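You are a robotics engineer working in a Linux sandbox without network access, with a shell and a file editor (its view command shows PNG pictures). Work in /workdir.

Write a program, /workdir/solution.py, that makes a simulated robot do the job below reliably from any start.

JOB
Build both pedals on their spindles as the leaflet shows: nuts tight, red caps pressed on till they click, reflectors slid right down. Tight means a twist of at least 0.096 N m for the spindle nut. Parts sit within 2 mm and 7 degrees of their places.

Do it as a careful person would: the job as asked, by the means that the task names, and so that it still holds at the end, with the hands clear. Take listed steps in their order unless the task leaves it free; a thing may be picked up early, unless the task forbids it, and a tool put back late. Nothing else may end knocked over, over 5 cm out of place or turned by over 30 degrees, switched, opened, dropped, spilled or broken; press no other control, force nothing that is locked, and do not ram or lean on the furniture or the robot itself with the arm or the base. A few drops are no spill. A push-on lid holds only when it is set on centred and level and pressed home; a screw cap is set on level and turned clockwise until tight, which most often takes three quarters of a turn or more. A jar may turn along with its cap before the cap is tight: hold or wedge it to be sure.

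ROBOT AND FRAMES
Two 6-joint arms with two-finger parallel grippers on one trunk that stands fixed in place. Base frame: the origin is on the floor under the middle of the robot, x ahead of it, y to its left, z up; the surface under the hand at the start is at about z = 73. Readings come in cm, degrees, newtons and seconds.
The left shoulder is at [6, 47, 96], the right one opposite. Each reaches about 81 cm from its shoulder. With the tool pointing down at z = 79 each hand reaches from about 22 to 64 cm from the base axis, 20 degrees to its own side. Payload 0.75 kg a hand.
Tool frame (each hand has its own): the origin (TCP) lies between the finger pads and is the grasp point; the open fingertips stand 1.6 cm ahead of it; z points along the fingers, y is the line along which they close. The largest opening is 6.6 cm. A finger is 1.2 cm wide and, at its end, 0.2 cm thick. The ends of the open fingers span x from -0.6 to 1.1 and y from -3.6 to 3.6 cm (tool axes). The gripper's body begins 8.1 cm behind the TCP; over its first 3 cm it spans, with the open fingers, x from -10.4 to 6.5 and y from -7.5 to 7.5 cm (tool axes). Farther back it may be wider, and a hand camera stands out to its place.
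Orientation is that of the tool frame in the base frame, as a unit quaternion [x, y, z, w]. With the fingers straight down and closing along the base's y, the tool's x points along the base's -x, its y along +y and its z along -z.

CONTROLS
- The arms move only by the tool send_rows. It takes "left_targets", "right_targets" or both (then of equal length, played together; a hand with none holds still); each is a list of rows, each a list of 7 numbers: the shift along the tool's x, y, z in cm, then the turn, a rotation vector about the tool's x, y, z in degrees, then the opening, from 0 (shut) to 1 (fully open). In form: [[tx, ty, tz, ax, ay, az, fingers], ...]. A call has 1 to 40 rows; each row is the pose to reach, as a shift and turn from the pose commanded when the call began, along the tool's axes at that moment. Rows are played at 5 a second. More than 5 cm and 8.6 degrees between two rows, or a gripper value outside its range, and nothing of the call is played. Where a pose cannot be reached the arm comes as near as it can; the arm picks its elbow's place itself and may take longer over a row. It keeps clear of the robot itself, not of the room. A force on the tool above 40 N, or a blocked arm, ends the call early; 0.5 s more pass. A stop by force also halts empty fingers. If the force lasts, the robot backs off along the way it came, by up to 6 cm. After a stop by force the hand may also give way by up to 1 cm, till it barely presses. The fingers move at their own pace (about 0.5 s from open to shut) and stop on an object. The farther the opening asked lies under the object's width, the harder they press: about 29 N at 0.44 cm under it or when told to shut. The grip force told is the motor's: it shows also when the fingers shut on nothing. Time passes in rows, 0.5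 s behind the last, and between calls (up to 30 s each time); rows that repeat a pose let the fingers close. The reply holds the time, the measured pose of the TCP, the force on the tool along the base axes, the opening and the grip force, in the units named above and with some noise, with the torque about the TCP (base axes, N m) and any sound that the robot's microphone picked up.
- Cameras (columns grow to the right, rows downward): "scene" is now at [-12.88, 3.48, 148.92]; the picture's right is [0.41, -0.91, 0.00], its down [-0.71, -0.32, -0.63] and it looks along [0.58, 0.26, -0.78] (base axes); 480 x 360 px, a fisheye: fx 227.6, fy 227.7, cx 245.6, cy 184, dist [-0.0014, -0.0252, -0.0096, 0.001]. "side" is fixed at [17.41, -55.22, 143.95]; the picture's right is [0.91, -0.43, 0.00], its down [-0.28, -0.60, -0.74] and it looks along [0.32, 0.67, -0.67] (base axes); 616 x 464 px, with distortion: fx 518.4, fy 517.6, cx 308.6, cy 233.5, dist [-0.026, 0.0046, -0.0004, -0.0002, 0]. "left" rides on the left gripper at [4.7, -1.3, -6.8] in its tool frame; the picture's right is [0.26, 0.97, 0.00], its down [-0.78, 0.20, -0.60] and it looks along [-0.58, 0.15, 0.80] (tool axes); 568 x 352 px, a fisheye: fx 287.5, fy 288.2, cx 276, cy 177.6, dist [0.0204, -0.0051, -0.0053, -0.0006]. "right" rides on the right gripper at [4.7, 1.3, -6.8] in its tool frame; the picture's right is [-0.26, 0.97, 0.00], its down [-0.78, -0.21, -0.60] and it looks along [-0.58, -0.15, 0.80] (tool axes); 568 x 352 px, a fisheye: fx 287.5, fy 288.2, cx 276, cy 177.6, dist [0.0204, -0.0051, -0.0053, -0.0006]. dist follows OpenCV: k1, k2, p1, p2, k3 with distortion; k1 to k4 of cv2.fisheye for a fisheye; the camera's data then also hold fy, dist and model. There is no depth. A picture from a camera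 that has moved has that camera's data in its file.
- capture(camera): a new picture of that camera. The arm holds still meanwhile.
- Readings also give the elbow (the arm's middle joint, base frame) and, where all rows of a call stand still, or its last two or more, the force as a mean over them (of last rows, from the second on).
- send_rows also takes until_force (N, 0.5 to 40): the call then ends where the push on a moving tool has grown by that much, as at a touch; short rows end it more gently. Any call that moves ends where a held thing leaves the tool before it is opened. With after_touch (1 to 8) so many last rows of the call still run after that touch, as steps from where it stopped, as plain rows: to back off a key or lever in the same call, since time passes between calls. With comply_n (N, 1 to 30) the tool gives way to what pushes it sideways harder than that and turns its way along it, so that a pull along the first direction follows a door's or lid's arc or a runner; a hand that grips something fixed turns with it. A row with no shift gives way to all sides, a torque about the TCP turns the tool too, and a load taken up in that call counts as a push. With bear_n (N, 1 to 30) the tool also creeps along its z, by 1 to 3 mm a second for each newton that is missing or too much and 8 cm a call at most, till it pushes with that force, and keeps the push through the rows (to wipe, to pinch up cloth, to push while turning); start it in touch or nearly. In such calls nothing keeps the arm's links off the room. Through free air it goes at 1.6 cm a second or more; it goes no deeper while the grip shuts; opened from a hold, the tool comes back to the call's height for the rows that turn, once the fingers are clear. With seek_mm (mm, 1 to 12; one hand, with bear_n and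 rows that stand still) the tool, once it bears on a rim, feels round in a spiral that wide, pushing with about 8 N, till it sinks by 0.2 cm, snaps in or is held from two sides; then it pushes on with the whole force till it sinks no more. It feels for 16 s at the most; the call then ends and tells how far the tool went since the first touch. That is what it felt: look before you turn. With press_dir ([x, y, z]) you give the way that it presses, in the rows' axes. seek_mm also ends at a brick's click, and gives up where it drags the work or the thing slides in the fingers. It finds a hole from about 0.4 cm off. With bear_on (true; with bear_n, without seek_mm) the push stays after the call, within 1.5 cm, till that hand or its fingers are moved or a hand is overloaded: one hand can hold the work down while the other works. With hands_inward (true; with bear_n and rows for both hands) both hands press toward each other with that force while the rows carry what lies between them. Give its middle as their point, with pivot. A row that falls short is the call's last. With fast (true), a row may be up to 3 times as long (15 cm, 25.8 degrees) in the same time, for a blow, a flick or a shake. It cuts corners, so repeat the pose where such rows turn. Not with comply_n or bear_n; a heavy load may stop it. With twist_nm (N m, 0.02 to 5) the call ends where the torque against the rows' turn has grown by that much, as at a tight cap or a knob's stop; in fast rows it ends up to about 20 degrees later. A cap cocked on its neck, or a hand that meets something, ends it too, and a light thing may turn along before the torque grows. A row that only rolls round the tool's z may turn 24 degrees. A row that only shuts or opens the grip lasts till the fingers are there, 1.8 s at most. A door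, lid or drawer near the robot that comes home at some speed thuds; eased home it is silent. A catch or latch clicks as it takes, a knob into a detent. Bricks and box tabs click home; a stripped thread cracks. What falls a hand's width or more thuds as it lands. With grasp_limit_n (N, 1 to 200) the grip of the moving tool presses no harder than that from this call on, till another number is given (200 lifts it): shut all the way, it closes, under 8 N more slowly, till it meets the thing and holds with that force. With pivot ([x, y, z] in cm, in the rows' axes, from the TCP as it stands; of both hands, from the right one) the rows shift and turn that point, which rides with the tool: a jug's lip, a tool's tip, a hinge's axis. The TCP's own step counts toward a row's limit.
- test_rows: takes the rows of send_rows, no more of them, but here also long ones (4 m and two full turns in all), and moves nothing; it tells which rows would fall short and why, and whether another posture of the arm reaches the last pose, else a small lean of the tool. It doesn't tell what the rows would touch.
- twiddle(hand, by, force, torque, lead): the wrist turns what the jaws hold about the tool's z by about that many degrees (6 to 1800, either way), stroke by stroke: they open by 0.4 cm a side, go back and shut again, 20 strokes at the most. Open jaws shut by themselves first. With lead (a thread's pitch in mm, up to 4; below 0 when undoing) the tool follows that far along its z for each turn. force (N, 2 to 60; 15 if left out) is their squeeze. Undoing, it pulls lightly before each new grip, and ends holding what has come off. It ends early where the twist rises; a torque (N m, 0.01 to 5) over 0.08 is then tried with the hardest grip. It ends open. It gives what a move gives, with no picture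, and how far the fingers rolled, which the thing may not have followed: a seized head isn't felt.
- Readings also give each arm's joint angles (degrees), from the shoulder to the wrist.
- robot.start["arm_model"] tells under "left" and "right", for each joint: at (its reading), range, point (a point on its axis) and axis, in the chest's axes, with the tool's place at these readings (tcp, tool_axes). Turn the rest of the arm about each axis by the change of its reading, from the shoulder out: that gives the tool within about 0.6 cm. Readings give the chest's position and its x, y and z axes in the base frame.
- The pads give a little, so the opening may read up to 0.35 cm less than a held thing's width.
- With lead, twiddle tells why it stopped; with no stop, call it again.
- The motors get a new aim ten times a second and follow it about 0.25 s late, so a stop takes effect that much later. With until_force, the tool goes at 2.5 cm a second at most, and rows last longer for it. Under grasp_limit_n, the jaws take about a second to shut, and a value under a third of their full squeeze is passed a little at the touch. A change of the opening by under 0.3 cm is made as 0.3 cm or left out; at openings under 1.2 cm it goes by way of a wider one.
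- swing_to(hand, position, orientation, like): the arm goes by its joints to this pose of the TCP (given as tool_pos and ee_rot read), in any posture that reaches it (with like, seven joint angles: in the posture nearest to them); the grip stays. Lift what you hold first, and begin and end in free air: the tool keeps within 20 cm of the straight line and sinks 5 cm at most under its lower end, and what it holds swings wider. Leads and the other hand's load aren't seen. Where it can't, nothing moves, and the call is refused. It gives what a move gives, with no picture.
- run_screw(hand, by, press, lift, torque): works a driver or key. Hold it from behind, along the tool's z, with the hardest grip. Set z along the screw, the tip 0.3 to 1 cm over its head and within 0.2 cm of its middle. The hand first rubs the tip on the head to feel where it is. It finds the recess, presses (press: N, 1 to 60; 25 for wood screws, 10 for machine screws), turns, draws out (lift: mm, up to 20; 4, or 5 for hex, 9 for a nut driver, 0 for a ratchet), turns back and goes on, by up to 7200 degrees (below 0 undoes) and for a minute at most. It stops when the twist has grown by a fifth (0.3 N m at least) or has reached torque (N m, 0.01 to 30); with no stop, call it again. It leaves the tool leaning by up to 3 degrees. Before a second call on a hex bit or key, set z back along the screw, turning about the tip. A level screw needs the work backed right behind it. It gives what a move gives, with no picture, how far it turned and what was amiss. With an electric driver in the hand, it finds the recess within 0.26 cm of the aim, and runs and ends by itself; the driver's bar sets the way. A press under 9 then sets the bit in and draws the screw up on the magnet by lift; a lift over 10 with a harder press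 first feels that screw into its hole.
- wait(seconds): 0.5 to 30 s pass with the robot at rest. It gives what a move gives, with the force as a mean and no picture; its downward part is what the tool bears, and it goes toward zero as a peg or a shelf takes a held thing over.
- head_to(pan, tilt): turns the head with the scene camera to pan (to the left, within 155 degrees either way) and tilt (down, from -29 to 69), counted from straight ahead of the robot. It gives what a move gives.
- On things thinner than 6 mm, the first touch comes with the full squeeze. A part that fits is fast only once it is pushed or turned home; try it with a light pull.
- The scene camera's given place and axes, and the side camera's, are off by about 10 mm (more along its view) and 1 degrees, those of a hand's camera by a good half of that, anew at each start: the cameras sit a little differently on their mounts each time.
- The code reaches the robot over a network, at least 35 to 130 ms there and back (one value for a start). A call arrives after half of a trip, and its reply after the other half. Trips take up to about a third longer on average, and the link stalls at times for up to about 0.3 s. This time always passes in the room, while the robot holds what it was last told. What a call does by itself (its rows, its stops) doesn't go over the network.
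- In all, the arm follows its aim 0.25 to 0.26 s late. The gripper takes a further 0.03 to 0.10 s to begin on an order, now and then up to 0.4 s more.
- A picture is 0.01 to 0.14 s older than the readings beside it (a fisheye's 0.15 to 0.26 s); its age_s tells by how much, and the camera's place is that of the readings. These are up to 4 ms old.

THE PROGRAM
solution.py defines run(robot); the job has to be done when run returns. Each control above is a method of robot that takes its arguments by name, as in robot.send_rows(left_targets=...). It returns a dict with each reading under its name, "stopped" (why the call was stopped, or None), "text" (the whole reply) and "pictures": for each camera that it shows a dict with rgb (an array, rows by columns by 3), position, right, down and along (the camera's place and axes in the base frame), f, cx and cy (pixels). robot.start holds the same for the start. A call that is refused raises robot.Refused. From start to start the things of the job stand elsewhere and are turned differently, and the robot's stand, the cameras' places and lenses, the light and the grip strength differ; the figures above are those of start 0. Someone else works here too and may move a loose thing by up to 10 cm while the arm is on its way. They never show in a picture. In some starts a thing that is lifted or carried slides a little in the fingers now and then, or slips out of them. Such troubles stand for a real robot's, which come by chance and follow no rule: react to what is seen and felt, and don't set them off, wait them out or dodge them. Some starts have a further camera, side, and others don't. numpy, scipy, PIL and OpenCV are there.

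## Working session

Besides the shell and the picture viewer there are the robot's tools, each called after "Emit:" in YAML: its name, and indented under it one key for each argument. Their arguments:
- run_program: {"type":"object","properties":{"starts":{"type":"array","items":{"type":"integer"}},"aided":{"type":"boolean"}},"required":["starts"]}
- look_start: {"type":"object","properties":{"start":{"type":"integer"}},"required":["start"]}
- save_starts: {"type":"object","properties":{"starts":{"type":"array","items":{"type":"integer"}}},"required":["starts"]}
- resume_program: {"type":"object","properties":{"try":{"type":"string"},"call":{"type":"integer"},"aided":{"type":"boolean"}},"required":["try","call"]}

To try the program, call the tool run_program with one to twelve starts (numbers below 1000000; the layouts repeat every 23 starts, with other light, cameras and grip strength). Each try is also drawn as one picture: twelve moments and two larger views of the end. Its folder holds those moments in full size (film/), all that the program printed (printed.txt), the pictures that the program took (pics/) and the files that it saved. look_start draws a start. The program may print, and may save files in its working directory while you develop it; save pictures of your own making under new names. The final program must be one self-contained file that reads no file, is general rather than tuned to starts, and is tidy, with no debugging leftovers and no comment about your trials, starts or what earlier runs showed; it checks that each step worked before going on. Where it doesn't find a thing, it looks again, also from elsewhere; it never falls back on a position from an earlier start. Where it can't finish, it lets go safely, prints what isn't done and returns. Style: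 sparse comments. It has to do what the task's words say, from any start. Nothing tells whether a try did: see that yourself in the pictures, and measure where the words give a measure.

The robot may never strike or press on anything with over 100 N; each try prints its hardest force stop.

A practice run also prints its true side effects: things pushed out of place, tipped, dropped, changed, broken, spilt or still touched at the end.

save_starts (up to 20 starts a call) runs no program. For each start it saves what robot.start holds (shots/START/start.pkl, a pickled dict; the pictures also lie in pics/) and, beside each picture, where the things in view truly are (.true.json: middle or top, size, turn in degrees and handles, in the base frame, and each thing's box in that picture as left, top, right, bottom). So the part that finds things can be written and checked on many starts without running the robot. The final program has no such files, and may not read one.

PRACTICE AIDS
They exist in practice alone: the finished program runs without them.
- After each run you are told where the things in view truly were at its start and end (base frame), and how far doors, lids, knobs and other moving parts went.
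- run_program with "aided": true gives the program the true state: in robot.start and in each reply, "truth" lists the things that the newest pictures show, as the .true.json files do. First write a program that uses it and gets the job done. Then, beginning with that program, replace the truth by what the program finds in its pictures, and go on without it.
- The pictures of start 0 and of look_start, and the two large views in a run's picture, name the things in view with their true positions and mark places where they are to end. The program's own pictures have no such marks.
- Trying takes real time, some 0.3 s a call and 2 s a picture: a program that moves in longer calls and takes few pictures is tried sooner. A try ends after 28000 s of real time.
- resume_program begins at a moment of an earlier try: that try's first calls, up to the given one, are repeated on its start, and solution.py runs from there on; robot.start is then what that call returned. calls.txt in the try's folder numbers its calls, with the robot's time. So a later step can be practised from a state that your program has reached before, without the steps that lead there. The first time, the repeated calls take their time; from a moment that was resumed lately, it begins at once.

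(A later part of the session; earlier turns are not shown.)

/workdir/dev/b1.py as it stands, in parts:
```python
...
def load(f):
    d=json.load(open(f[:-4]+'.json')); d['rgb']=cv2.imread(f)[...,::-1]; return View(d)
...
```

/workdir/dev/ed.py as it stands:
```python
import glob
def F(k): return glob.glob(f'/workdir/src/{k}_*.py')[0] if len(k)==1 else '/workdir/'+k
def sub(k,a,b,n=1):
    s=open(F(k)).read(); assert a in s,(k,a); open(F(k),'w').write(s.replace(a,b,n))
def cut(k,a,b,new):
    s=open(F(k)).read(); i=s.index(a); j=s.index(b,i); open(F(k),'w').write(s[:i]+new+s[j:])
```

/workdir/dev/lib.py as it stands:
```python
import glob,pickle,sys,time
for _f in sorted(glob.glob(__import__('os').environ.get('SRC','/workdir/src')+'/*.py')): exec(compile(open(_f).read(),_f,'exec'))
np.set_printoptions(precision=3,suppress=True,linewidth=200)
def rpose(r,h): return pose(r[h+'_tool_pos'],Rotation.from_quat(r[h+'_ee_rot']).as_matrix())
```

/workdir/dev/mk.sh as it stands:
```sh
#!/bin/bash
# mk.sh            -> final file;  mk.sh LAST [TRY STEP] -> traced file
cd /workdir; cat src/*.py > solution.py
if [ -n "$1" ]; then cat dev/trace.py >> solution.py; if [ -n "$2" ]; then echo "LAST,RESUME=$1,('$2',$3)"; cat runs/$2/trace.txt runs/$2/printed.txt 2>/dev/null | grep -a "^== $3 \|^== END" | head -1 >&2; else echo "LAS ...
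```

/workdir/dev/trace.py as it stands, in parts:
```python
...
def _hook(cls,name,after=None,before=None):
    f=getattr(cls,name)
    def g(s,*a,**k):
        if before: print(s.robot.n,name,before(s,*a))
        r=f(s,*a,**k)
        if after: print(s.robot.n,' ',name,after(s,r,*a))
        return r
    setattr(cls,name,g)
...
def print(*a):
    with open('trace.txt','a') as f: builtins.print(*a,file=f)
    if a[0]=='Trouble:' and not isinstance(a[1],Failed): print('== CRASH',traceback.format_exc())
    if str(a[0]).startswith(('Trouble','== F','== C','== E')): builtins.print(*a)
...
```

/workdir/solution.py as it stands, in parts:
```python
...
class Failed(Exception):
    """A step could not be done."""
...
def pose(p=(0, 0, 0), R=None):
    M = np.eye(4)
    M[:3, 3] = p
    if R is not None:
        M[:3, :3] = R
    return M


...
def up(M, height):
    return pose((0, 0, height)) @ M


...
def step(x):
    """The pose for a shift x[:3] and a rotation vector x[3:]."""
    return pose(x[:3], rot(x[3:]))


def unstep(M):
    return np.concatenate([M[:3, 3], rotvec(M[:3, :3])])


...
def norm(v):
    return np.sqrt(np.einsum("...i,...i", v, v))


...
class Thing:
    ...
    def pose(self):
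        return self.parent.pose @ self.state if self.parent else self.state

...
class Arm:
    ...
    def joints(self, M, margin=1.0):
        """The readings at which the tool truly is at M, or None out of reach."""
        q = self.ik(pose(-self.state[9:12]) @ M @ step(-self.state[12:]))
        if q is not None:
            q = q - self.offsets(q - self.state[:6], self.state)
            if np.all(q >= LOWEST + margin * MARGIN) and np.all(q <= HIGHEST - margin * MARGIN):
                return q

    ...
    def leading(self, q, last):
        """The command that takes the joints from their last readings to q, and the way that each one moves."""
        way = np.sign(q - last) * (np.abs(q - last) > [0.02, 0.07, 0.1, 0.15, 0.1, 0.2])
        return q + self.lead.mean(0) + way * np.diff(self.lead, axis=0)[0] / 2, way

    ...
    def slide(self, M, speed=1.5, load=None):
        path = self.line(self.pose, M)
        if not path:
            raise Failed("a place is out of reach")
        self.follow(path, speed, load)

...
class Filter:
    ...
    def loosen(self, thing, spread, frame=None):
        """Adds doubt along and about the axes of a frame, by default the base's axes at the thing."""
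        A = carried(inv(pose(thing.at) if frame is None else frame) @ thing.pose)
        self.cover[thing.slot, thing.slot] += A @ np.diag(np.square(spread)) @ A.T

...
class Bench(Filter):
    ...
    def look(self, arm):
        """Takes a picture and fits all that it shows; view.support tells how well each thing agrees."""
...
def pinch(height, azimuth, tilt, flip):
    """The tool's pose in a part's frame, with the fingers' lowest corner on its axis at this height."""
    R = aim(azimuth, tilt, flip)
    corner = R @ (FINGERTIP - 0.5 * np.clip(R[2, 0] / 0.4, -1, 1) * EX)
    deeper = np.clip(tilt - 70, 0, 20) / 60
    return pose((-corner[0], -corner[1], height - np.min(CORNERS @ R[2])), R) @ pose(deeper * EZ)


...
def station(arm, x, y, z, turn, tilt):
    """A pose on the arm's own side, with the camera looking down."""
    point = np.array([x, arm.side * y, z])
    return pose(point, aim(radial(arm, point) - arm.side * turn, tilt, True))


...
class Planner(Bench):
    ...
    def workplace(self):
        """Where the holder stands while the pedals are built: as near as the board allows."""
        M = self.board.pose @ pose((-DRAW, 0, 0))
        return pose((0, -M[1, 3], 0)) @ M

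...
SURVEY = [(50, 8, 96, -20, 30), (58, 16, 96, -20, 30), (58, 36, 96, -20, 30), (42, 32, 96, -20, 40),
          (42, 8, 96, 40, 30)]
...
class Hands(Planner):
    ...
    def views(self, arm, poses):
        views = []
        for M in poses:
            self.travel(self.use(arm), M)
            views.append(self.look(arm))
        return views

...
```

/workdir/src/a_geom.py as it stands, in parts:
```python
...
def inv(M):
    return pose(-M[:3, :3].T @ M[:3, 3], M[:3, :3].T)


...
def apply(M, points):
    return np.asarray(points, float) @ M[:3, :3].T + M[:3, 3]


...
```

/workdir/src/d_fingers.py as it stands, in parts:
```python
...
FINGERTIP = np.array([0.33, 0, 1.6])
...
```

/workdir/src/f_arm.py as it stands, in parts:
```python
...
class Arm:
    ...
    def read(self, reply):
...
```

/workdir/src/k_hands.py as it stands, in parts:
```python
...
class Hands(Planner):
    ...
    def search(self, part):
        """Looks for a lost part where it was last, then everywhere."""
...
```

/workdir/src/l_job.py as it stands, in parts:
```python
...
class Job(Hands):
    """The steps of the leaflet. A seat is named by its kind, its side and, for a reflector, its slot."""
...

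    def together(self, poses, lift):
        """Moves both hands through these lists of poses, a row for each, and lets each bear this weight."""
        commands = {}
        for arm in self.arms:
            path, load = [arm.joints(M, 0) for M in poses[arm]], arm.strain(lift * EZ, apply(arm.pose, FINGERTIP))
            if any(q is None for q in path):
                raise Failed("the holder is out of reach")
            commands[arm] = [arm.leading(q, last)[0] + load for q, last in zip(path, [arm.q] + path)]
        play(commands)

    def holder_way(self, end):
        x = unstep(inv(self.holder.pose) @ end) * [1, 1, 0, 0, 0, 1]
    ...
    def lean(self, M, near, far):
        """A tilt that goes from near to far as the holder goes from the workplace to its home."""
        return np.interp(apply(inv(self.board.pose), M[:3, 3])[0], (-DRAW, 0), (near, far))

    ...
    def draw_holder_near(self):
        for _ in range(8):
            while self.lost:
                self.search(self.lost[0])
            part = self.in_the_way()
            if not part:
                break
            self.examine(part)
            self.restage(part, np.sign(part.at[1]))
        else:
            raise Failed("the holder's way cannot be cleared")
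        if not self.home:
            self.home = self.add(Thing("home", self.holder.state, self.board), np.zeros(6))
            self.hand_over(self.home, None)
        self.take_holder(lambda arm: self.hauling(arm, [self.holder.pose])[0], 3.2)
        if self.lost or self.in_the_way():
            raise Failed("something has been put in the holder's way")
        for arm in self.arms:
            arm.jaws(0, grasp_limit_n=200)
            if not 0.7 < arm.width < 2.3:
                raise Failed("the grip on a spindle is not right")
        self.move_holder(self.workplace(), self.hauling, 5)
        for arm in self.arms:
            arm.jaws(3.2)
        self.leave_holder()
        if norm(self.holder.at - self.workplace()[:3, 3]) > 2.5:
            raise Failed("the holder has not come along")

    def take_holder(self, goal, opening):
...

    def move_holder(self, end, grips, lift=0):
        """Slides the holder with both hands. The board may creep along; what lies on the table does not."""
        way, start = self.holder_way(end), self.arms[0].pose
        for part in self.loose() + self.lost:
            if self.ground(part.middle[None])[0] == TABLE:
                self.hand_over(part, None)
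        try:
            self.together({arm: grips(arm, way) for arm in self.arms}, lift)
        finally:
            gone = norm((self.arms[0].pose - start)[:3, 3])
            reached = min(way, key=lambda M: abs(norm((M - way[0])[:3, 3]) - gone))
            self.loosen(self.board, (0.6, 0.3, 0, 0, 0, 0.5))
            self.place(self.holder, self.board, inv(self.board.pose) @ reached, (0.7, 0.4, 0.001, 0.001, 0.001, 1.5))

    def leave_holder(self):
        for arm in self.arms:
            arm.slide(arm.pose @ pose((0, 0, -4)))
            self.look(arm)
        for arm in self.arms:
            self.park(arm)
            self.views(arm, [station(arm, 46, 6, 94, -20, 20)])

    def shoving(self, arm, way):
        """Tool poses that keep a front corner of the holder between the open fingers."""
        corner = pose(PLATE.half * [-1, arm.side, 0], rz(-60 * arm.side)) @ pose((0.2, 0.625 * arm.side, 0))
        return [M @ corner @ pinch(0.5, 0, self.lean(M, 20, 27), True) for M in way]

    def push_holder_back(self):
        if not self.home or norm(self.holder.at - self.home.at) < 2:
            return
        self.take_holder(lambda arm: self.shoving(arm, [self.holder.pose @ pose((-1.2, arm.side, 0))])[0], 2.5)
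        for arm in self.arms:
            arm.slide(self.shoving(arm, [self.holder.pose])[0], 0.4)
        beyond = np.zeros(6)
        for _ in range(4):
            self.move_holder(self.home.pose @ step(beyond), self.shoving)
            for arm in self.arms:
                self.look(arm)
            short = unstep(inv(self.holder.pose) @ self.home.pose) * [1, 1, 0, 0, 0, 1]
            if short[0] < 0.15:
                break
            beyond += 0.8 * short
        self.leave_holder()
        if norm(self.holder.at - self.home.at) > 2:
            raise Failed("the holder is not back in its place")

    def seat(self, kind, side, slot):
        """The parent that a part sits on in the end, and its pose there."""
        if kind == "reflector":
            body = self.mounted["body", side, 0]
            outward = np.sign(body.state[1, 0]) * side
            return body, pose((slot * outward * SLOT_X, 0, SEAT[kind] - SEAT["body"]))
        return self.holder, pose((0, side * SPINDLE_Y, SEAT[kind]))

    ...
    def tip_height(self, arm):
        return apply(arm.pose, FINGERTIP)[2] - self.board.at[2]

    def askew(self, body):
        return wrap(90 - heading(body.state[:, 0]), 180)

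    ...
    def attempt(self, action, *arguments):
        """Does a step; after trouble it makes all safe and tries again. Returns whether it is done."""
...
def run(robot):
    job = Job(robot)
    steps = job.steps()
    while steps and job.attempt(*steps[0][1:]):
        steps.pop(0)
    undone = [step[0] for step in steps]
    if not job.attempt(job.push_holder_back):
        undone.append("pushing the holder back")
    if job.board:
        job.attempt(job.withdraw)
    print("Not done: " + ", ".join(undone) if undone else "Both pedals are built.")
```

View /tmp/a.png

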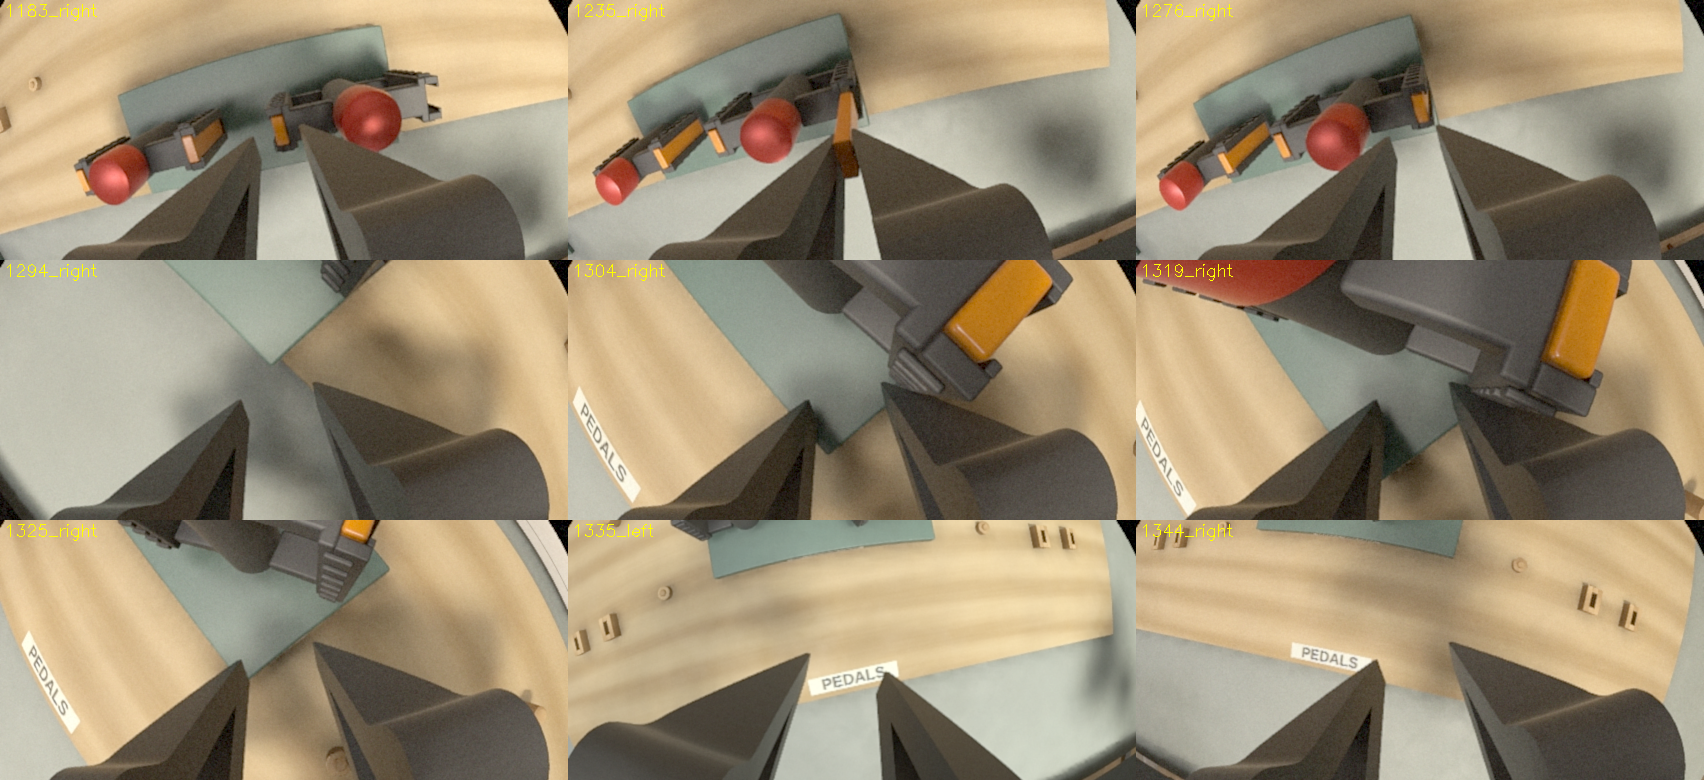

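```bash
cd /workdir/dev
cat > pb.py <<'E'
from lib import *
import re
np.set_printoptions(precision=2,suppress=True,linewidth=200)
for d in sorted(sum((glob.glob(f'/workdir/runs/{a}*') for a in sys.argv[1:]),[])):
    try: t=open(d+'/trace.txt',errors='ignore').read(); looks,replies,_=pickle.load(open(d+'/log.pkl','rb'))
    except Exception: continue
    m=re.search(r'== \d+ pushing back call (\d+)',t)
    if not m: continue
    n0=int(m[1]); R={r[0]:r[2] for r in replies}; print(d[14:])
    for h in ('left','right'):
        out=[]
        for n,name,P,cam,w,things,sup in looks:
            if n>n0 and name==h:
                H=[p for k,p in things if k=='holder'][0]; T=P@inv(cam); s=1 if h=='left' else -1
                x=apply(inv(H),apply(T,FINGERTIP))*[1,s,1]-[-4.51,10.48,0]; F=np.array(R[n-1][h+'_force'])
                if x[2]<2.2 and x[0]>-2: out.append('H%.1f (%.1f %.1f z%.1f) F%.0f,%.0f,%.0f'%(H[0,3],*x,*F))
        print('  ',h[0],' | '.join(out))
E
python pb.py 050 058 059 062; python - <<'E'
import json,numpy as np
for n in '1283_left 1302_left 1307_left 1312_left 1317_left 1294_right 1304_right 1309_right 1314_right 1319_right'.split():
    j=json.load(open(f'/workdir/runs/065_start312/pics/{n}.json')); print(n,j['position'])
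import cv2
ims=[]
for n in '1302_left 1307_left 1312_left 1304_right 1309_right 1314_right'.split():
    im=cv2.imread(f'/workdir/runs/065_start312/pics/{n}.png'); im=(255*(im/255)**.6).astype(np.uint8)[:260]; cv2.putText(im,n,(4,16),0,.55,(0,255,255),1); ims.append(im)
cv2.imwrite('/tmp/a.png',np.vstack([np.hstack(ims[i:i+3]) for i in (0,3)]))
E
```

```text
050_start26
   l H45.2 (-0.7 1.0 z2.1) F-1,2,-2 | H58.7 (0.9 -0.1 z0.4) F-2,2,0 | H58.9 (0.9 -0.1 z0.4) F-0,1,-1 | H59.2 (0.9 -0.1 z0.5) F0,0,-1
   r H45.2 (-0.6 1.2 z2.0) F1,1,-1 | H58.7 (0.8 -0.2 z0.3) F-8,-7,2 | H58.9 (0.8 -0.2 z0.3) F2,1,5 | H59.2 (0.8 -0.2 z0.3) F-9,-6,4
050_start27
   l H44.7 (-0.5 1.3 z2.0) F2,-1,-2 | H58.3 (0.9 -0.2 z0.3) F2,-2,-0 | H58.5 (0.9 -0.1 z0.3) F-7,2,2 | H58.6 (0.9 -0.1 z0.3) F-3,1,2
   r H44.7 (-0.6 1.1 z2.2) F5,4,-2 | H58.4 (0.8 -0.1 z0.3) F3,2,5 | H58.5 (0.8 -0.2 z0.3) F-10,-7,2 | H58.7 (0.8 -0.2 z0.3) F4,1,4
050_start31
   l H44.4 (-0.7 1.2 z2.1) F-2,1,-2 | H57.9 (0.9 -0.1 z0.4) F-1,0,-0 | H58.0 (1.0 -0.0 z0.3) F2,-1,0 | H58.4 (1.0 0.0 z0.3) F5,-2,-0
   r H57.9 (0.8 -0.3 z0.2) F-1,-2,3 | H58.0 (0.8 -0.3 z0.2) F-6,-5,2 | H58.4 (0.8 -0.3 z0.3) F-5,-3,1
050_start35
   l H44.4 (-0.8 1.3 z2.2) F1,0,-1 | H58.0 (0.9 -0.0 z0.4) F-7,4,1 | H58.1 (0.9 -0.0 z0.4) F0,0,0 | H58.5 (0.9 0.1 z0.4) F-2,1,0
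   r H44.4 (-0.5 1.1 z2.0) F4,4,-1 | H58.0 (0.8 -0.2 z0.3) F-1,-2,2 | H58.1 (0.8 -0.2 z0.3) F-6,-4,3 | H58.6 (0.8 -0.2 z0.3) F-4,-4,2
050_start36
   l H45.6 (-0.6 1.2 z1.8) F-2,3,-2 | H58.3 (0.9 -0.0 z0.4) F-3,1,-1 | H58.7 (0.9 -0.0 z0.3) F-4,3,-0
   r H45.6 (-0.6 1.4 z2.0) F1,1,-1 | H58.4 (0.9 -0.2 z0.3) F-3,-3,4 | H58.7 (0.8 -0.2 z0.3) F-2,-2,4
050_start38
   l H44.6 (-0.8 1.3 z2.0) F0,-1,-0 | H57.7 (0.9 -0.2 z0.3) F2,-1,2 | H57.9 (0.9 -0.2 z0.3) F3,-1,3
   r H44.5 (-0.8 1.0 z2.1) F-0,-1,-1 | H57.8 (0.8 -0.1 z0.4) F-3,-1,1 | H58.0 (0.8 -0.1 z0.4) F-2,-1,-1
050_start40
   l H45.1 (-0.6 1.2 z1.8) F-2,1,-1 | H58.8 (0.9 -0.2 z0.4) F-8,6,2 | H58.9 (0.9 -0.2 z0.4) F-6,3,3
   r H45.1 (-0.4 1.5 z2.1) F1,1,-2 | H58.8 (0.8 -0.1 z0.2) F-7,-3,1 | H58.9 (0.9 -0.1 z0.3) F-2,-2,1
058_start104
   l H45.0 (-0.7 1.3 z1.8) F0,-0,-2 | H58.1 (0.9 -0.1 z0.3) F2,-1,-1 | H58.2 (0.9 -0.1 z0.3) F-7,4,2 | H58.3 (0.9 -0.1 z0.3) F-4,3,2
   r H45.0 (-0.5 1.3 z2.1) F4,5,-1 | H58.1 (0.8 -0.2 z0.3) F-5,-3,1 | H58.2 (0.8 -0.2 z0.2) F-2,-1,3 | H58.4 (0.8 -0.2 z0.3) F4,2,4
058_start109
   l H44.9 (-0.5 1.1 z1.9) F1,-2,1 | H58.4 (0.9 -0.3 z0.4) F2,0,5 | H58.9 (0.9 -0.2 z0.4) F-4,4,4
   r H44.9 (-0.5 1.3 z2.1) F2,2,-1 | H58.5 (0.8 -0.1 z0.4) F-3,-1,1 | H58.9 (0.9 -0.1 z0.3) F3,0,0
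058_start110
   l H46.1 (-0.7 1.3 z1.9) F1,-1,-2 | H58.6 (0.9 -0.1 z0.4) F-6,3,0 | H59.1 (0.9 -0.1 z0.3) F-3,2,1
   r H46.1 (-0.5 1.2 z2.0) F-2,0,-0 | H58.6 (0.8 -0.2 z0.3) F-3,-3,5 | H59.1 (0.8 -0.2 z0.3) F4,2,7
058_start111
   l H44.4 (-0.6 1.2 z1.9) F-3,3,-1 | H57.8 (0.9 -0.1 z0.4) F-4,2,0 | H57.9 (0.9 -0.1 z0.4) F-4,3,1 | H58.3 (0.9 -0.1 z0.4) F3,-1,-1
   r H44.4 (-0.6 1.1 z2.0) F2,2,-2 | H57.8 (0.8 -0.2 z0.3) F-0,-0,4 | H57.9 (0.8 -0.2 z0.3) F-1,-0,1 | H58.3 (0.8 -0.2 z0.3) F0,1,5
058_start207
   l H44.3 (-0.7 1.5 z1.9) F-2,1,-2 | H57.8 (0.9 -0.1 z0.4) F1,-0,3 | H58.1 (0.9 -0.2 z0.4) F0,0,3 | H58.1 (0.9 -0.1 z0.4) F2,-0,4
   r H44.3 (-0.7 1.2 z2.0) F4,5,-1 | H57.8 (0.8 -0.1 z0.3) F-2,-1,3 | H58.1 (0.9 -0.1 z0.3) F-1,-0,2 | H58.2 (0.9 -0.1 z0.3) F-1,-1,3
058_start222
   l H44.0 (-0.6 1.1 z1.9) F0,0,-1 | H57.8 (0.9 0.3 z0.2) F3,-2,2 | H57.9 (0.8 -0.3 z0.3) F2,-0,4
   r H57.6 (0.8 -0.2 z0.4) F-3,-1,-1 | H58.0 (0.8 -0.2 z0.4) F-2,-1,-0
058_start252
   l H45.2 (-0.7 1.2 z1.7) F2,-4,-1 | H58.0 (0.9 -0.1 z0.4) F3,-1,2 | H58.3 (1.0 -0.0 z0.4) F-3,3,1
   r H45.2 (-0.6 1.2 z1.9) F4,3,-1 | H58.0 (0.8 -0.3 z0.2) F-4,-3,2 | H58.3 (0.7 -0.3 z0.2) F-6,-4,1
058_start257
   l H45.1 (-0.7 1.2 z1.8) F2,-3,-2 | H58.2 (0.9 -0.2 z0.4) F-0,-1,-1 | H58.5 (0.9 -0.1 z0.3) F8,-3,0 | H58.7 (0.9 -0.1 z0.4) F0,-0,-1
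   r H45.1 (-0.4 1.2 z2.0) F-1,-1,-2 | H58.3 (0.7 -0.2 z0.2) F-3,-3,4 | H58.5 (0.8 -0.2 z0.2) F-3,-2,4 | H58.7 (0.7 -0.2 z0.1) F-2,-2,3
059_start207
   l H44.8 (-0.6 1.2 z1.9) F-0,-0,0 | H57.9 (0.9 -0.1 z0.4) F-1,2,1 | H58.1 (0.9 -0.2 z0.4) F1,1,2 | H58.3 (0.9 -0.2 z0.4) F-3,1,3
   r H44.8 (-0.6 1.1 z2.2) F-1,-1,-2 | H57.9 (0.9 -0.1 z0.4) F-4,-4,3 | H58.1 (1.0 -0.1 z0.4) F-7,-5,4 | H58.3 (0.9 -0.0 z0.4) F-3,-2,1
059_start217
   l H45.1 (-0.5 1.3 z2.0) F3,-3,-2 | H58.5 (0.8 -0.2 z0.3) F-5,4,2 | H58.7 (0.8 -0.2 z0.2) F-1,1,3 | H58.8 (0.8 -0.3 z0.2) F-5,4,4
   r H45.1 (-0.5 1.1 z2.1) F2,2,-2 | H58.5 (0.9 -0.1 z0.3) F-2,-2,2 | H58.6 (1.0 -0.1 z0.4) F-4,-3,4 | H58.8 (0.9 -0.0 z0.4) F2,-1,3
059_start218
   l H44.7 (-0.5 0.9 z2.0) F-2,1,-2 | H57.2 (0.9 -0.1 z0.4) F-0,1,0 | H57.6 (0.9 -0.1 z0.4) F-0,0,2
   r H44.7 (-0.6 1.3 z2.0) F-2,-1,-1 | H57.2 (0.8 -0.1 z0.2) F-5,-4,3 | H57.6 (0.8 -0.2 z0.2) F-1,-2,2
059_start224
   l H45.2 (-0.7 1.3 z2.0) F0,1,-1 | H58.5 (0.8 -0.2 z0.4) F-3,3,2 | H59.0 (0.8 -0.2 z0.4) F-0,1,5
   r H45.2 (-0.7 1.4 z2.1) F0,2,-2 | H58.5 (0.9 -0.1 z0.3) F-1,0,2 | H59.0 (0.8 -0.1 z0.3) F-1,-1,0
062_start306
   l H44.9 (-0.6 1.2 z1.9) F3,-2,-1 | H57.7 (0.8 -0.1 z0.3) F2,0,2 | H57.9 (0.9 -0.1 z0.3) F-5,4,1 | H58.2 (0.8 -0.1 z0.3) F-8,6,3
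   r H57.7 (0.9 -0.1 z0.3) F-4,-3,4 | H57.9 (0.9 -0.1 z0.4) F-8,-6,2 | H58.2 (0.9 -0.1 z0.4) F-7,-6,3
1283_left [41.76, 11.38, 85.45]
1302_left [55.88, 14.77, 83.68]
1307_left [55.99, 14.89, 83.69]
1312_left [56.35, 15.31, 83.85]
1317_left [56.31, 15.52, 83.68]
1294_right [40.93, -11.41, 85.41]
1304_right [56.08, -6.33, 85.11]
1309_right [57.14, -6.22, 85.15]
1314_right [57.82, -5.63, 85.16]
1319_right [58.17, -5.5, 85.15]
```

View /tmp/a.png

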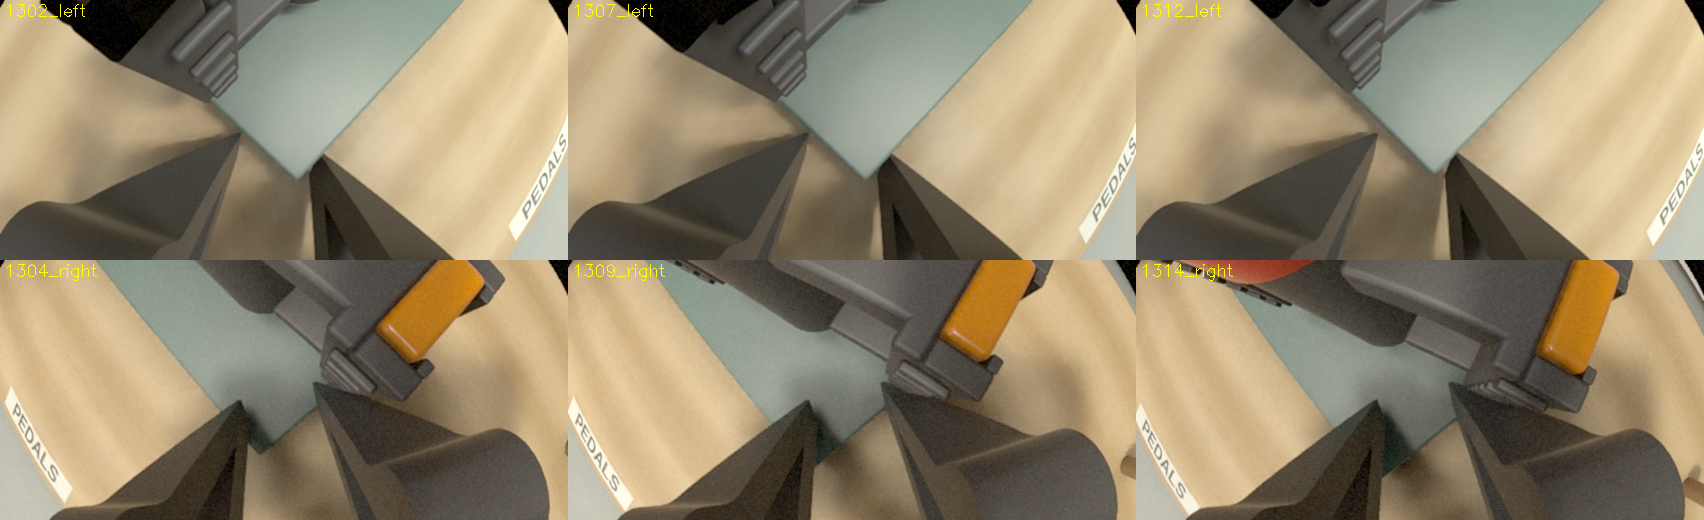

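```bash
cd /workdir/dev; cp -r ../src ../old/src_065; python - <<'E'
from ed import *
sub('l','''    def together(self, poses, lift):
        """Moves both hands through these lists of poses, a row for each, and lets each bear this weight."""
''','''    def together(self, poses, lift, stage):
        """Moves both hands through these lists of poses, each bearing this weight, and checks them after each stage."""
''')
sub('l','''        play(commands)

    def holder_way''','''        for first in range(0, len(path), stage):
            play({arm: commands[arm][first:first + stage] for arm in self.arms})
            for arm in self.arms:
                miss = apply(arm.pose, FINGERTIP) - apply(poses[arm][:first + stage][-1], FINGERTIP)
                if not lift and (miss[2] > 0.45 or norm(miss) > 1.8):
                    raise Failed("a hand has caught or slipped while pushing the holder")

    def holder_way''')
sub('l','''self.move_holder(self.workplace(), self.hauling, 5)''','''self.move_holder(self.workplace(), self.hauling, 5, 40)''')
sub('l','''    def move_holder(self, end, grips, lift=0):''','''    def move_holder(self, end, grips, lift, stage):''')
sub('l','''for arm in self.arms}, lift)''','''for arm in self.arms}, lift, stage)''')
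sub('l','pinch(0.5, 0, self.lean(M, 20, 27), True)','pinch(0.6, 0, self.lean(M, 20, 27), True)')
cut('l','''        self.take_holder(lambda arm: self.shoving''','''        if norm(self.holder.at - self.home.at) > 2:''','''        try:
            self.take_holder(lambda arm: self.shoving(arm, [self.holder.pose @ pose((-1.2, arm.side, 0))])[0], 2.5)
            for arm in self.arms:
                arm.slide(self.shoving(arm, [self.holder.pose])[0], 0.4)
            beyond = np.zeros(6)
            for _ in range(4):
                self.move_holder(self.home.pose @ step(beyond), self.shoving, 0, 2)
                for arm in self.arms:
                    self.look(arm)
                short = unstep(inv(self.holder.pose) @ self.home.pose) * [1, 1, 0, 0, 0, 1]
                if short[0] < 0.15:
                    break
                beyond += 0.8 * short
        finally:
            self.leave_holder()
''')
sub('l','''    def seat(self, kind, side, slot):''','''    def check_pedals(self):
        for arm in self.arms:
            body = self.mounted["body", arm.side, 0]
            self.loosen(body, (0, 0, 0, 0, 0, 3))
            self.views(arm, [station(arm, *SURVEY[1])])
            if abs(self.askew(body)) > 7:
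                raise Failed("a pedal has turned on its spindle")

    def seat(self, kind, side, slot):''')
sub('l','''        undone.append("pushing the holder back")
''','''        undone.append("pushing the holder back")
    if not steps and not job.attempt(job.check_pedals):
        undone.append("keeping the pedals in line")
''')
E
sed -n '/def leave_holder/,/def shoving/p' ../src/l_job.py
cat > pf.py <<'E'
_steps=Job.steps; Job.steps=lambda s:_steps(s)[:5]+[('pushing back',s.push_holder_back),('check',s.check_pedals)]
_hook(Job,'check_pedals',lambda s,r:[s.askew(s.mounted['body',k,0]) for k in (1,-1)])
_tog=Job.together; _n_push=[0]
def _together(s,poses,lift,stage):
    global play
    p0=play; k=[0]
    if not lift: _n_push[0]+=1
    def p(commands,**o):
        k[0]+=stage; mode=int(sum(s.robot.start['right_joint angles'])*10)%2
        if not lift and _n_push[0]==1 and k[0]==(4,18)[mode] and FORCE:
            a=s.arms[mode]; print('== FAULT ride up',a.name,k[0]); a.slide(up(a.pose,1.5)); commands[a]=[a.leading(a.joints(up(M,1.15),0),a.q)[0] for M in poses[a][k[0]-stage:k[0]]]
        p0(commands,**o)
        if not lift: print(s.robot.n,'    stage',*[(apply(a.pose,FINGERTIP)-apply(poses[a][:k[0]][-1],FINGERTIP)) for a in s.arms],*['%.2f'%s.tip_height(a) for a in s.arms],*[a.force for a in s.arms])
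    def guard(commands,**o): return p(commands,**o) if len(commands)==2 else p0(commands,**o)
    play=guard
    try: _tog(s,poses,lift,stage)
    finally: play=p0
Job.together=_together
FORCE=True
E
./mk.sh 7; cat pf.py >> ../solution.py
```

```text
    def leave_holder(self):
        for arm in self.arms:
            arm.slide(arm.pose @ pose((0, 0, -4)))
            self.look(arm)
        for arm in self.arms:
            self.park(arm)
            self.views(arm, [station(arm, 46, 6, 94, -20, 20)])

    def shoving(self, arm, way):
```

Emit:
run_program:
  starts: [312,306,15,9]
  aided: true

```text
start 312: the program ran to its end; ended at 792 s after 538 calls; force stops 0; side effects: none; picture: runs/066_start312/film.png
truly, at the start (base frame, cm): pedal body middle [68.7, 17.7, 77.7], turned -122.0 degrees; pedal bearing middle [55.5, 21.0, 75.3], turned -90.0 degrees; amber reflector middle [54.5, 29.0, 77.0], turned -90.0 degrees; amber reflector middle [54.5, 34.5, 77.0], turned -90.0 degrees; pedal body middle [68.3, -15.1, 77.7], turned -53.0 degrees; pedal bearing middle [55.5, -12.0, 75.3], turned -90.0 degrees; amber reflector middle [54.5, -20.0, 77.0], turned -90.0 degrees; amber reflector middle [54.5, -25.5, 77.0], turned -90.0 degrees; spindle nut middle [37.1, 22.2, 73.4], turned -29.0 degrees; dust cap middle [49.0, 26.4, 75.3], turned -30.0 degrees; spindle nut middle [44.4, -15.3, 74.6], turned 149.0 degrees; dust cap middle [37.6, -17.6, 74.1], turned 125.0 degrees; blue nipple driver middle [36.2, 54.0, 79.6], turned -90.0 degrees; pedal holder middle [58.5, 4.5, 79.6], turned -90.0 degrees; pedal parts board middle [56.5, 4.5, 74.7], turned -90.0 degrees; rim plug middle [25.3, 52.6, 75.2], turned -90.0 degrees
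truly, at the end (base frame, cm): pedal body middle [58.3, 10.6, 80.3], turned 99.0 degrees; pedal bearing middle [55.7, 21.0, 75.3], turned -90.0 degrees; amber reflector middle [54.7, 29.0, 77.0], turned -90.0 degrees; amber reflector middle [54.7, 34.5, 77.0], turned -90.0 degrees; pedal body middle [58.4, -1.8, 80.3], turned -79.0 degrees; pedal bearing middle [55.8, -12.0, 75.3], turned -90.0 degrees; amber reflector middle [54.9, -20.0, 77.0], turned -90.0 degrees; amber reflector middle [54.9, -25.5, 77.0], turned -90.0 degrees; spindle nut middle [37.1, 22.2, 73.4], turned -29.0 degrees; dust cap middle [49.2, 26.4, 75.3], turned -30.0 degrees; spindle nut middle [44.8, -15.3, 74.6], turned 150.0 degrees; dust cap middle [37.6, -17.6, 74.1], turned 125.0 degrees; pedal holder middle [58.4, 4.4, 79.6], turned -90.0 degrees; pedal parts board middle [56.8, 4.5, 74.7], turned -90.0 degrees; pedal leaflet middle [83.2, 4.5, 86.3], turned -90.0 degrees
== FAULT ride up right 18
Trouble: a hand has caught or slipped while pushing the holder
Trouble: a pedal has turned on its spindle
Trouble: a pedal has turned on its spindle
Trouble: a pedal has turned on its spindle
Trouble: a pedal has turned on its spindle
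Trouble: a pedal has turned on its spindle
Trouble: a pedal has turned on its spindle
Trouble: a pedal has turned on its spindle
== FAILED check

start 306: the program ran to its end; ended at 1017 s after 611 calls; force stops 0; side effects: none; picture: runs/066_start306/film.png
truly, at the start (base frame, cm): pedal body middle [62.5, 20.5, 77.7], turned 122.0 degrees; pedal bearing middle [55.5, 16.0, 75.3], turned -90.0 degrees; amber reflector middle [54.5, 24.0, 77.0], turned -90.0 degrees; amber reflector middle [54.5, 29.5, 77.0], turned -90.0 degrees; pedal body middle [67.1, -6.6, 77.7], turned 72.0 degrees; pedal bearing middle [55.5, -17.0, 75.3], turned -90.0 degrees; amber reflector middle [54.5, -25.0, 77.0], turned -90.0 degrees; amber reflector middle [54.5, -30.5, 77.0], turned -90.0 degrees; spindle nut middle [46.8, 4.9, 74.6], turned -61.0 degrees; dust cap middle [43.9, 20.2, 75.3], turned -136.0 degrees; spindle nut middle [39.5, -17.0, 73.4], turned -142.0 degrees; dust cap middle [42.8, -22.7, 75.3], turned -90.0 degrees; blue nipple driver middle [36.2, 49.0, 79.6], turned -90.0 degrees; rim plug middle [25.3, 47.6, 75.2], turned -90.0 degrees; driver holder middle [36.0, 49.0, 75.3], turned -90.0 degrees; rim plug middle [21.7, 47.6, 75.2], turned -90.0 degrees
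truly, at the end (base frame, cm): pedal body middle [58.4, 5.7, 80.3], turned 90.0 degrees; pedal bearing middle [55.8, 16.0, 75.3], turned -90.0 degrees; amber reflector middle [54.8, 24.0, 77.0], turned -90.0 degrees; amber reflector middle [54.8, 29.5, 77.0], turned -90.0 degrees; pedal body middle [58.4, -6.7, 80.3], turned 82.0 degrees; pedal bearing middle [55.7, -17.0, 75.3], turned -90.0 degrees; amber reflector middle [54.7, -25.0, 77.0], turned -90.0 degrees; amber reflector middle [54.7, -30.5, 77.0], turned -90.0 degrees; spindle nut middle [34.9, 20.7, 73.4], turned 140.0 degrees; dust cap middle [44.2, 20.2, 75.3], turned -137.0 degrees; spindle nut middle [39.2, -17.0, 73.4], turned -144.0 degrees; dust cap middle [43.0, -22.7, 75.3], turned -90.0 degrees; pedal holder middle [58.4, -0.5, 79.6], turned -90.0 degrees; blue nipple driver middle [36.2, 49.0, 79.6], turned -90.0 degrees; pedal parts board middle [56.7, -0.5, 74.7], turned -90.0 degrees; pedal leaflet middle [83.4, -2.1, 86.3], turned -90.0 degrees
== FAULT ride up left 4
Trouble: a hand has caught or slipped while pushing the holder
Trouble: a pedal has turned on its spindle
Trouble: a pedal has turned on its spindle
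Trouble: a pedal has turned on its spindle
Trouble: a pedal has turned on its spindle
Trouble: a pedal has turned on its spindle
Trouble: a pedal has turned on its spindle
Trouble: a pedal has turned on its spindle
== FAILED check

start 15: the program ran to its end; ended at 858 s after 583 calls; force stops 0; side effects: none; picture: runs/066_start15/film.png
truly, at the start (base frame, cm): pedal body middle [62.5, 12.7, 77.7], turned 21.0 degrees; pedal bearing middle [55.5, 11.0, 75.3], turned -90.0 degrees; amber reflector middle [54.5, 19.0, 77.0], turned -90.0 degrees; amber reflector middle [54.5, 24.5, 77.0], turned -90.0 degrees; pedal body middle [63.2, -24.3, 77.7], turned 87.0 degrees; pedal bearing middle [55.5, -22.0, 75.3], turned -90.0 degrees; amber reflector middle [54.5, -30.0, 77.0], turned -90.0 degrees; amber reflector middle [54.5, -35.5, 77.0], turned -90.0 degrees; spindle nut middle [47.6, 1.0, 74.6], turned -59.0 degrees; dust cap middle [36.5, 16.5, 74.1], turned -105.0 degrees; spindle nut middle [44.7, -21.4, 74.6], turned -11.0 degrees; dust cap middle [38.1, -26.8, 74.1], turned -45.0 degrees; blue nipple driver middle [36.2, 44.0, 79.6], turned -90.0 degrees; pedal parts board middle [56.5, -5.5, 74.7], turned -90.0 degrees; rim plug middle [25.3, 42.6, 75.2], turned -90.0 degrees; pedal holder middle [58.5, -5.5, 79.6], turned -90.0 degrees
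truly, at the end (base frame, cm): pedal body middle [58.6, 0.8, 80.3], turned -79.0 degrees; pedal bearing middle [55.7, 11.0, 75.3], turned -90.0 degrees; amber reflector middle [54.7, 19.0, 77.0], turned -90.0 degrees; amber reflector middle [54.7, 24.5, 77.0], turned -90.0 degrees; pedal body middle [58.4, -11.5, 80.3], turned 81.0 degrees; pedal bearing middle [55.7, -22.0, 75.3], turned -90.0 degrees; amber reflector middle [54.7, -30.0, 77.0], turned -90.0 degrees; amber reflector middle [54.7, -35.5, 77.0], turned -90.0 degrees; spindle nut middle [45.2, 21.2, 74.6], turned 72.0 degrees; dust cap middle [36.5, 16.5, 74.1], turned -105.0 degrees; spindle nut middle [44.9, -21.4, 74.6], turned -11.0 degrees; dust cap middle [38.1, -26.8, 74.1], turned -45.0 degrees; pedal holder middle [58.5, -5.4, 79.6], turned -91.0 degrees; pedal parts board middle [56.7, -5.5, 74.7], turned -90.0 degrees; pedal leaflet middle [83.9, -5.7, 86.3], turned -89.0 degrees; blue nipple driver middle [36.2, 44.0, 79.6], turned -90.0 degrees
== FAULT ride up right 18
Trouble: a hand has caught or slipped while pushing the holder
Trouble: a pedal has turned on its spindle
Trouble: a pedal has turned on its spindle
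Trouble: a pedal has turned on its spindle
Trouble: a pedal has turned on its spindle
Trouble: a pedal has turned on its spindle
Trouble: a pedal has turned on its spindle
Trouble: a pedal has turned on its spindle
== FAILED check

start 9: the program ran to its end; ended at 751 s after 528 calls; force stops 0; side effects: none; picture: runs/066_start9/film.png
truly, at the start (base frame, cm): pedal body middle [66.8, 21.1, 77.7], turned 147.0 degrees; pedal bearing middle [55.5, 21.0, 75.3], turned -90.0 degrees; amber reflector middle [54.5, 29.0, 77.0], turned -90.0 degrees; amber reflector middle [54.5, 34.5, 77.0], turned -90.0 degrees; pedal body middle [64.3, -12.4, 77.7], turned -108.0 degrees; pedal bearing middle [55.5, -12.0, 75.3], turned -90.0 degrees; amber reflector middle [54.5, -20.0, 77.0], turned -90.0 degrees; amber reflector middle [54.5, -25.5, 77.0], turned -90.0 degrees; spindle nut middle [43.1, 20.3, 74.6], turned -76.0 degrees; dust cap middle [49.8, 29.4, 75.3], turned 134.0 degrees; spindle nut middle [39.5, -15.5, 73.4], turned 114.0 degrees; dust cap middle [43.7, -18.3, 75.3], turned -90.0 degrees; blue nipple driver middle [36.2, 54.0, 79.6], turned -90.0 degrees; pedal parts board middle [56.5, 4.5, 74.7], turned -90.0 degrees; pedal holder middle [58.5, 4.5, 79.6], turned -90.0 degrees; rim plug middle [25.3, 52.6, 75.2], turned -90.0 degrees
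truly, at the end (base frame, cm): pedal body middle [58.4, 10.6, 80.3], turned 99.0 degrees; pedal bearing middle [55.6, 21.0, 75.3], turned -90.0 degrees; amber reflector middle [54.7, 29.0, 77.0], turned -90.0 degrees; amber reflector middle [54.7, 34.5, 77.0], turned -90.0 degrees; pedal body middle [58.5, -1.8, 80.3], turned -83.0 degrees; pedal bearing middle [55.7, -12.0, 75.3], turned -90.0 degrees; amber reflector middle [54.8, -20.0, 77.0], turned -90.0 degrees; amber reflector middle [54.8, -25.5, 77.0], turned -90.0 degrees; spindle nut middle [43.3, 20.2, 74.6], turned -76.0 degrees; dust cap middle [50.0, 29.4, 75.3], turned 134.0 degrees; spindle nut middle [39.2, -15.5, 73.4], turned 113.0 degrees; dust cap middle [44.0, -18.4, 75.3], turned -90.0 degrees; pedal holder middle [58.4, 4.4, 79.6], turned -89.0 degrees; pedal parts board middle [56.7, 4.5, 74.7], turned -90.0 degrees; pedal leaflet middle [83.6, 3.7, 86.3], turned -90.0 degrees
Trouble: stopped in row 6 (right hand): the held thing left the tool; the commanded pose is now the measured one
== FAULT ride up right 18
Trouble: a hand has caught or slipped while pushing the holder
Trouble: a pedal has turned on its spindle
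Trouble: a pedal has turned on its spindle
Trouble: a pedal has turned on its spindle
Trouble: a pedal has turned on its spindle
Trouble: a pedal has turned on its spindle
Trouble: a pedal has turned on its spindle
Trouble: a pedal has turned on its spindle
== FAILED check
```

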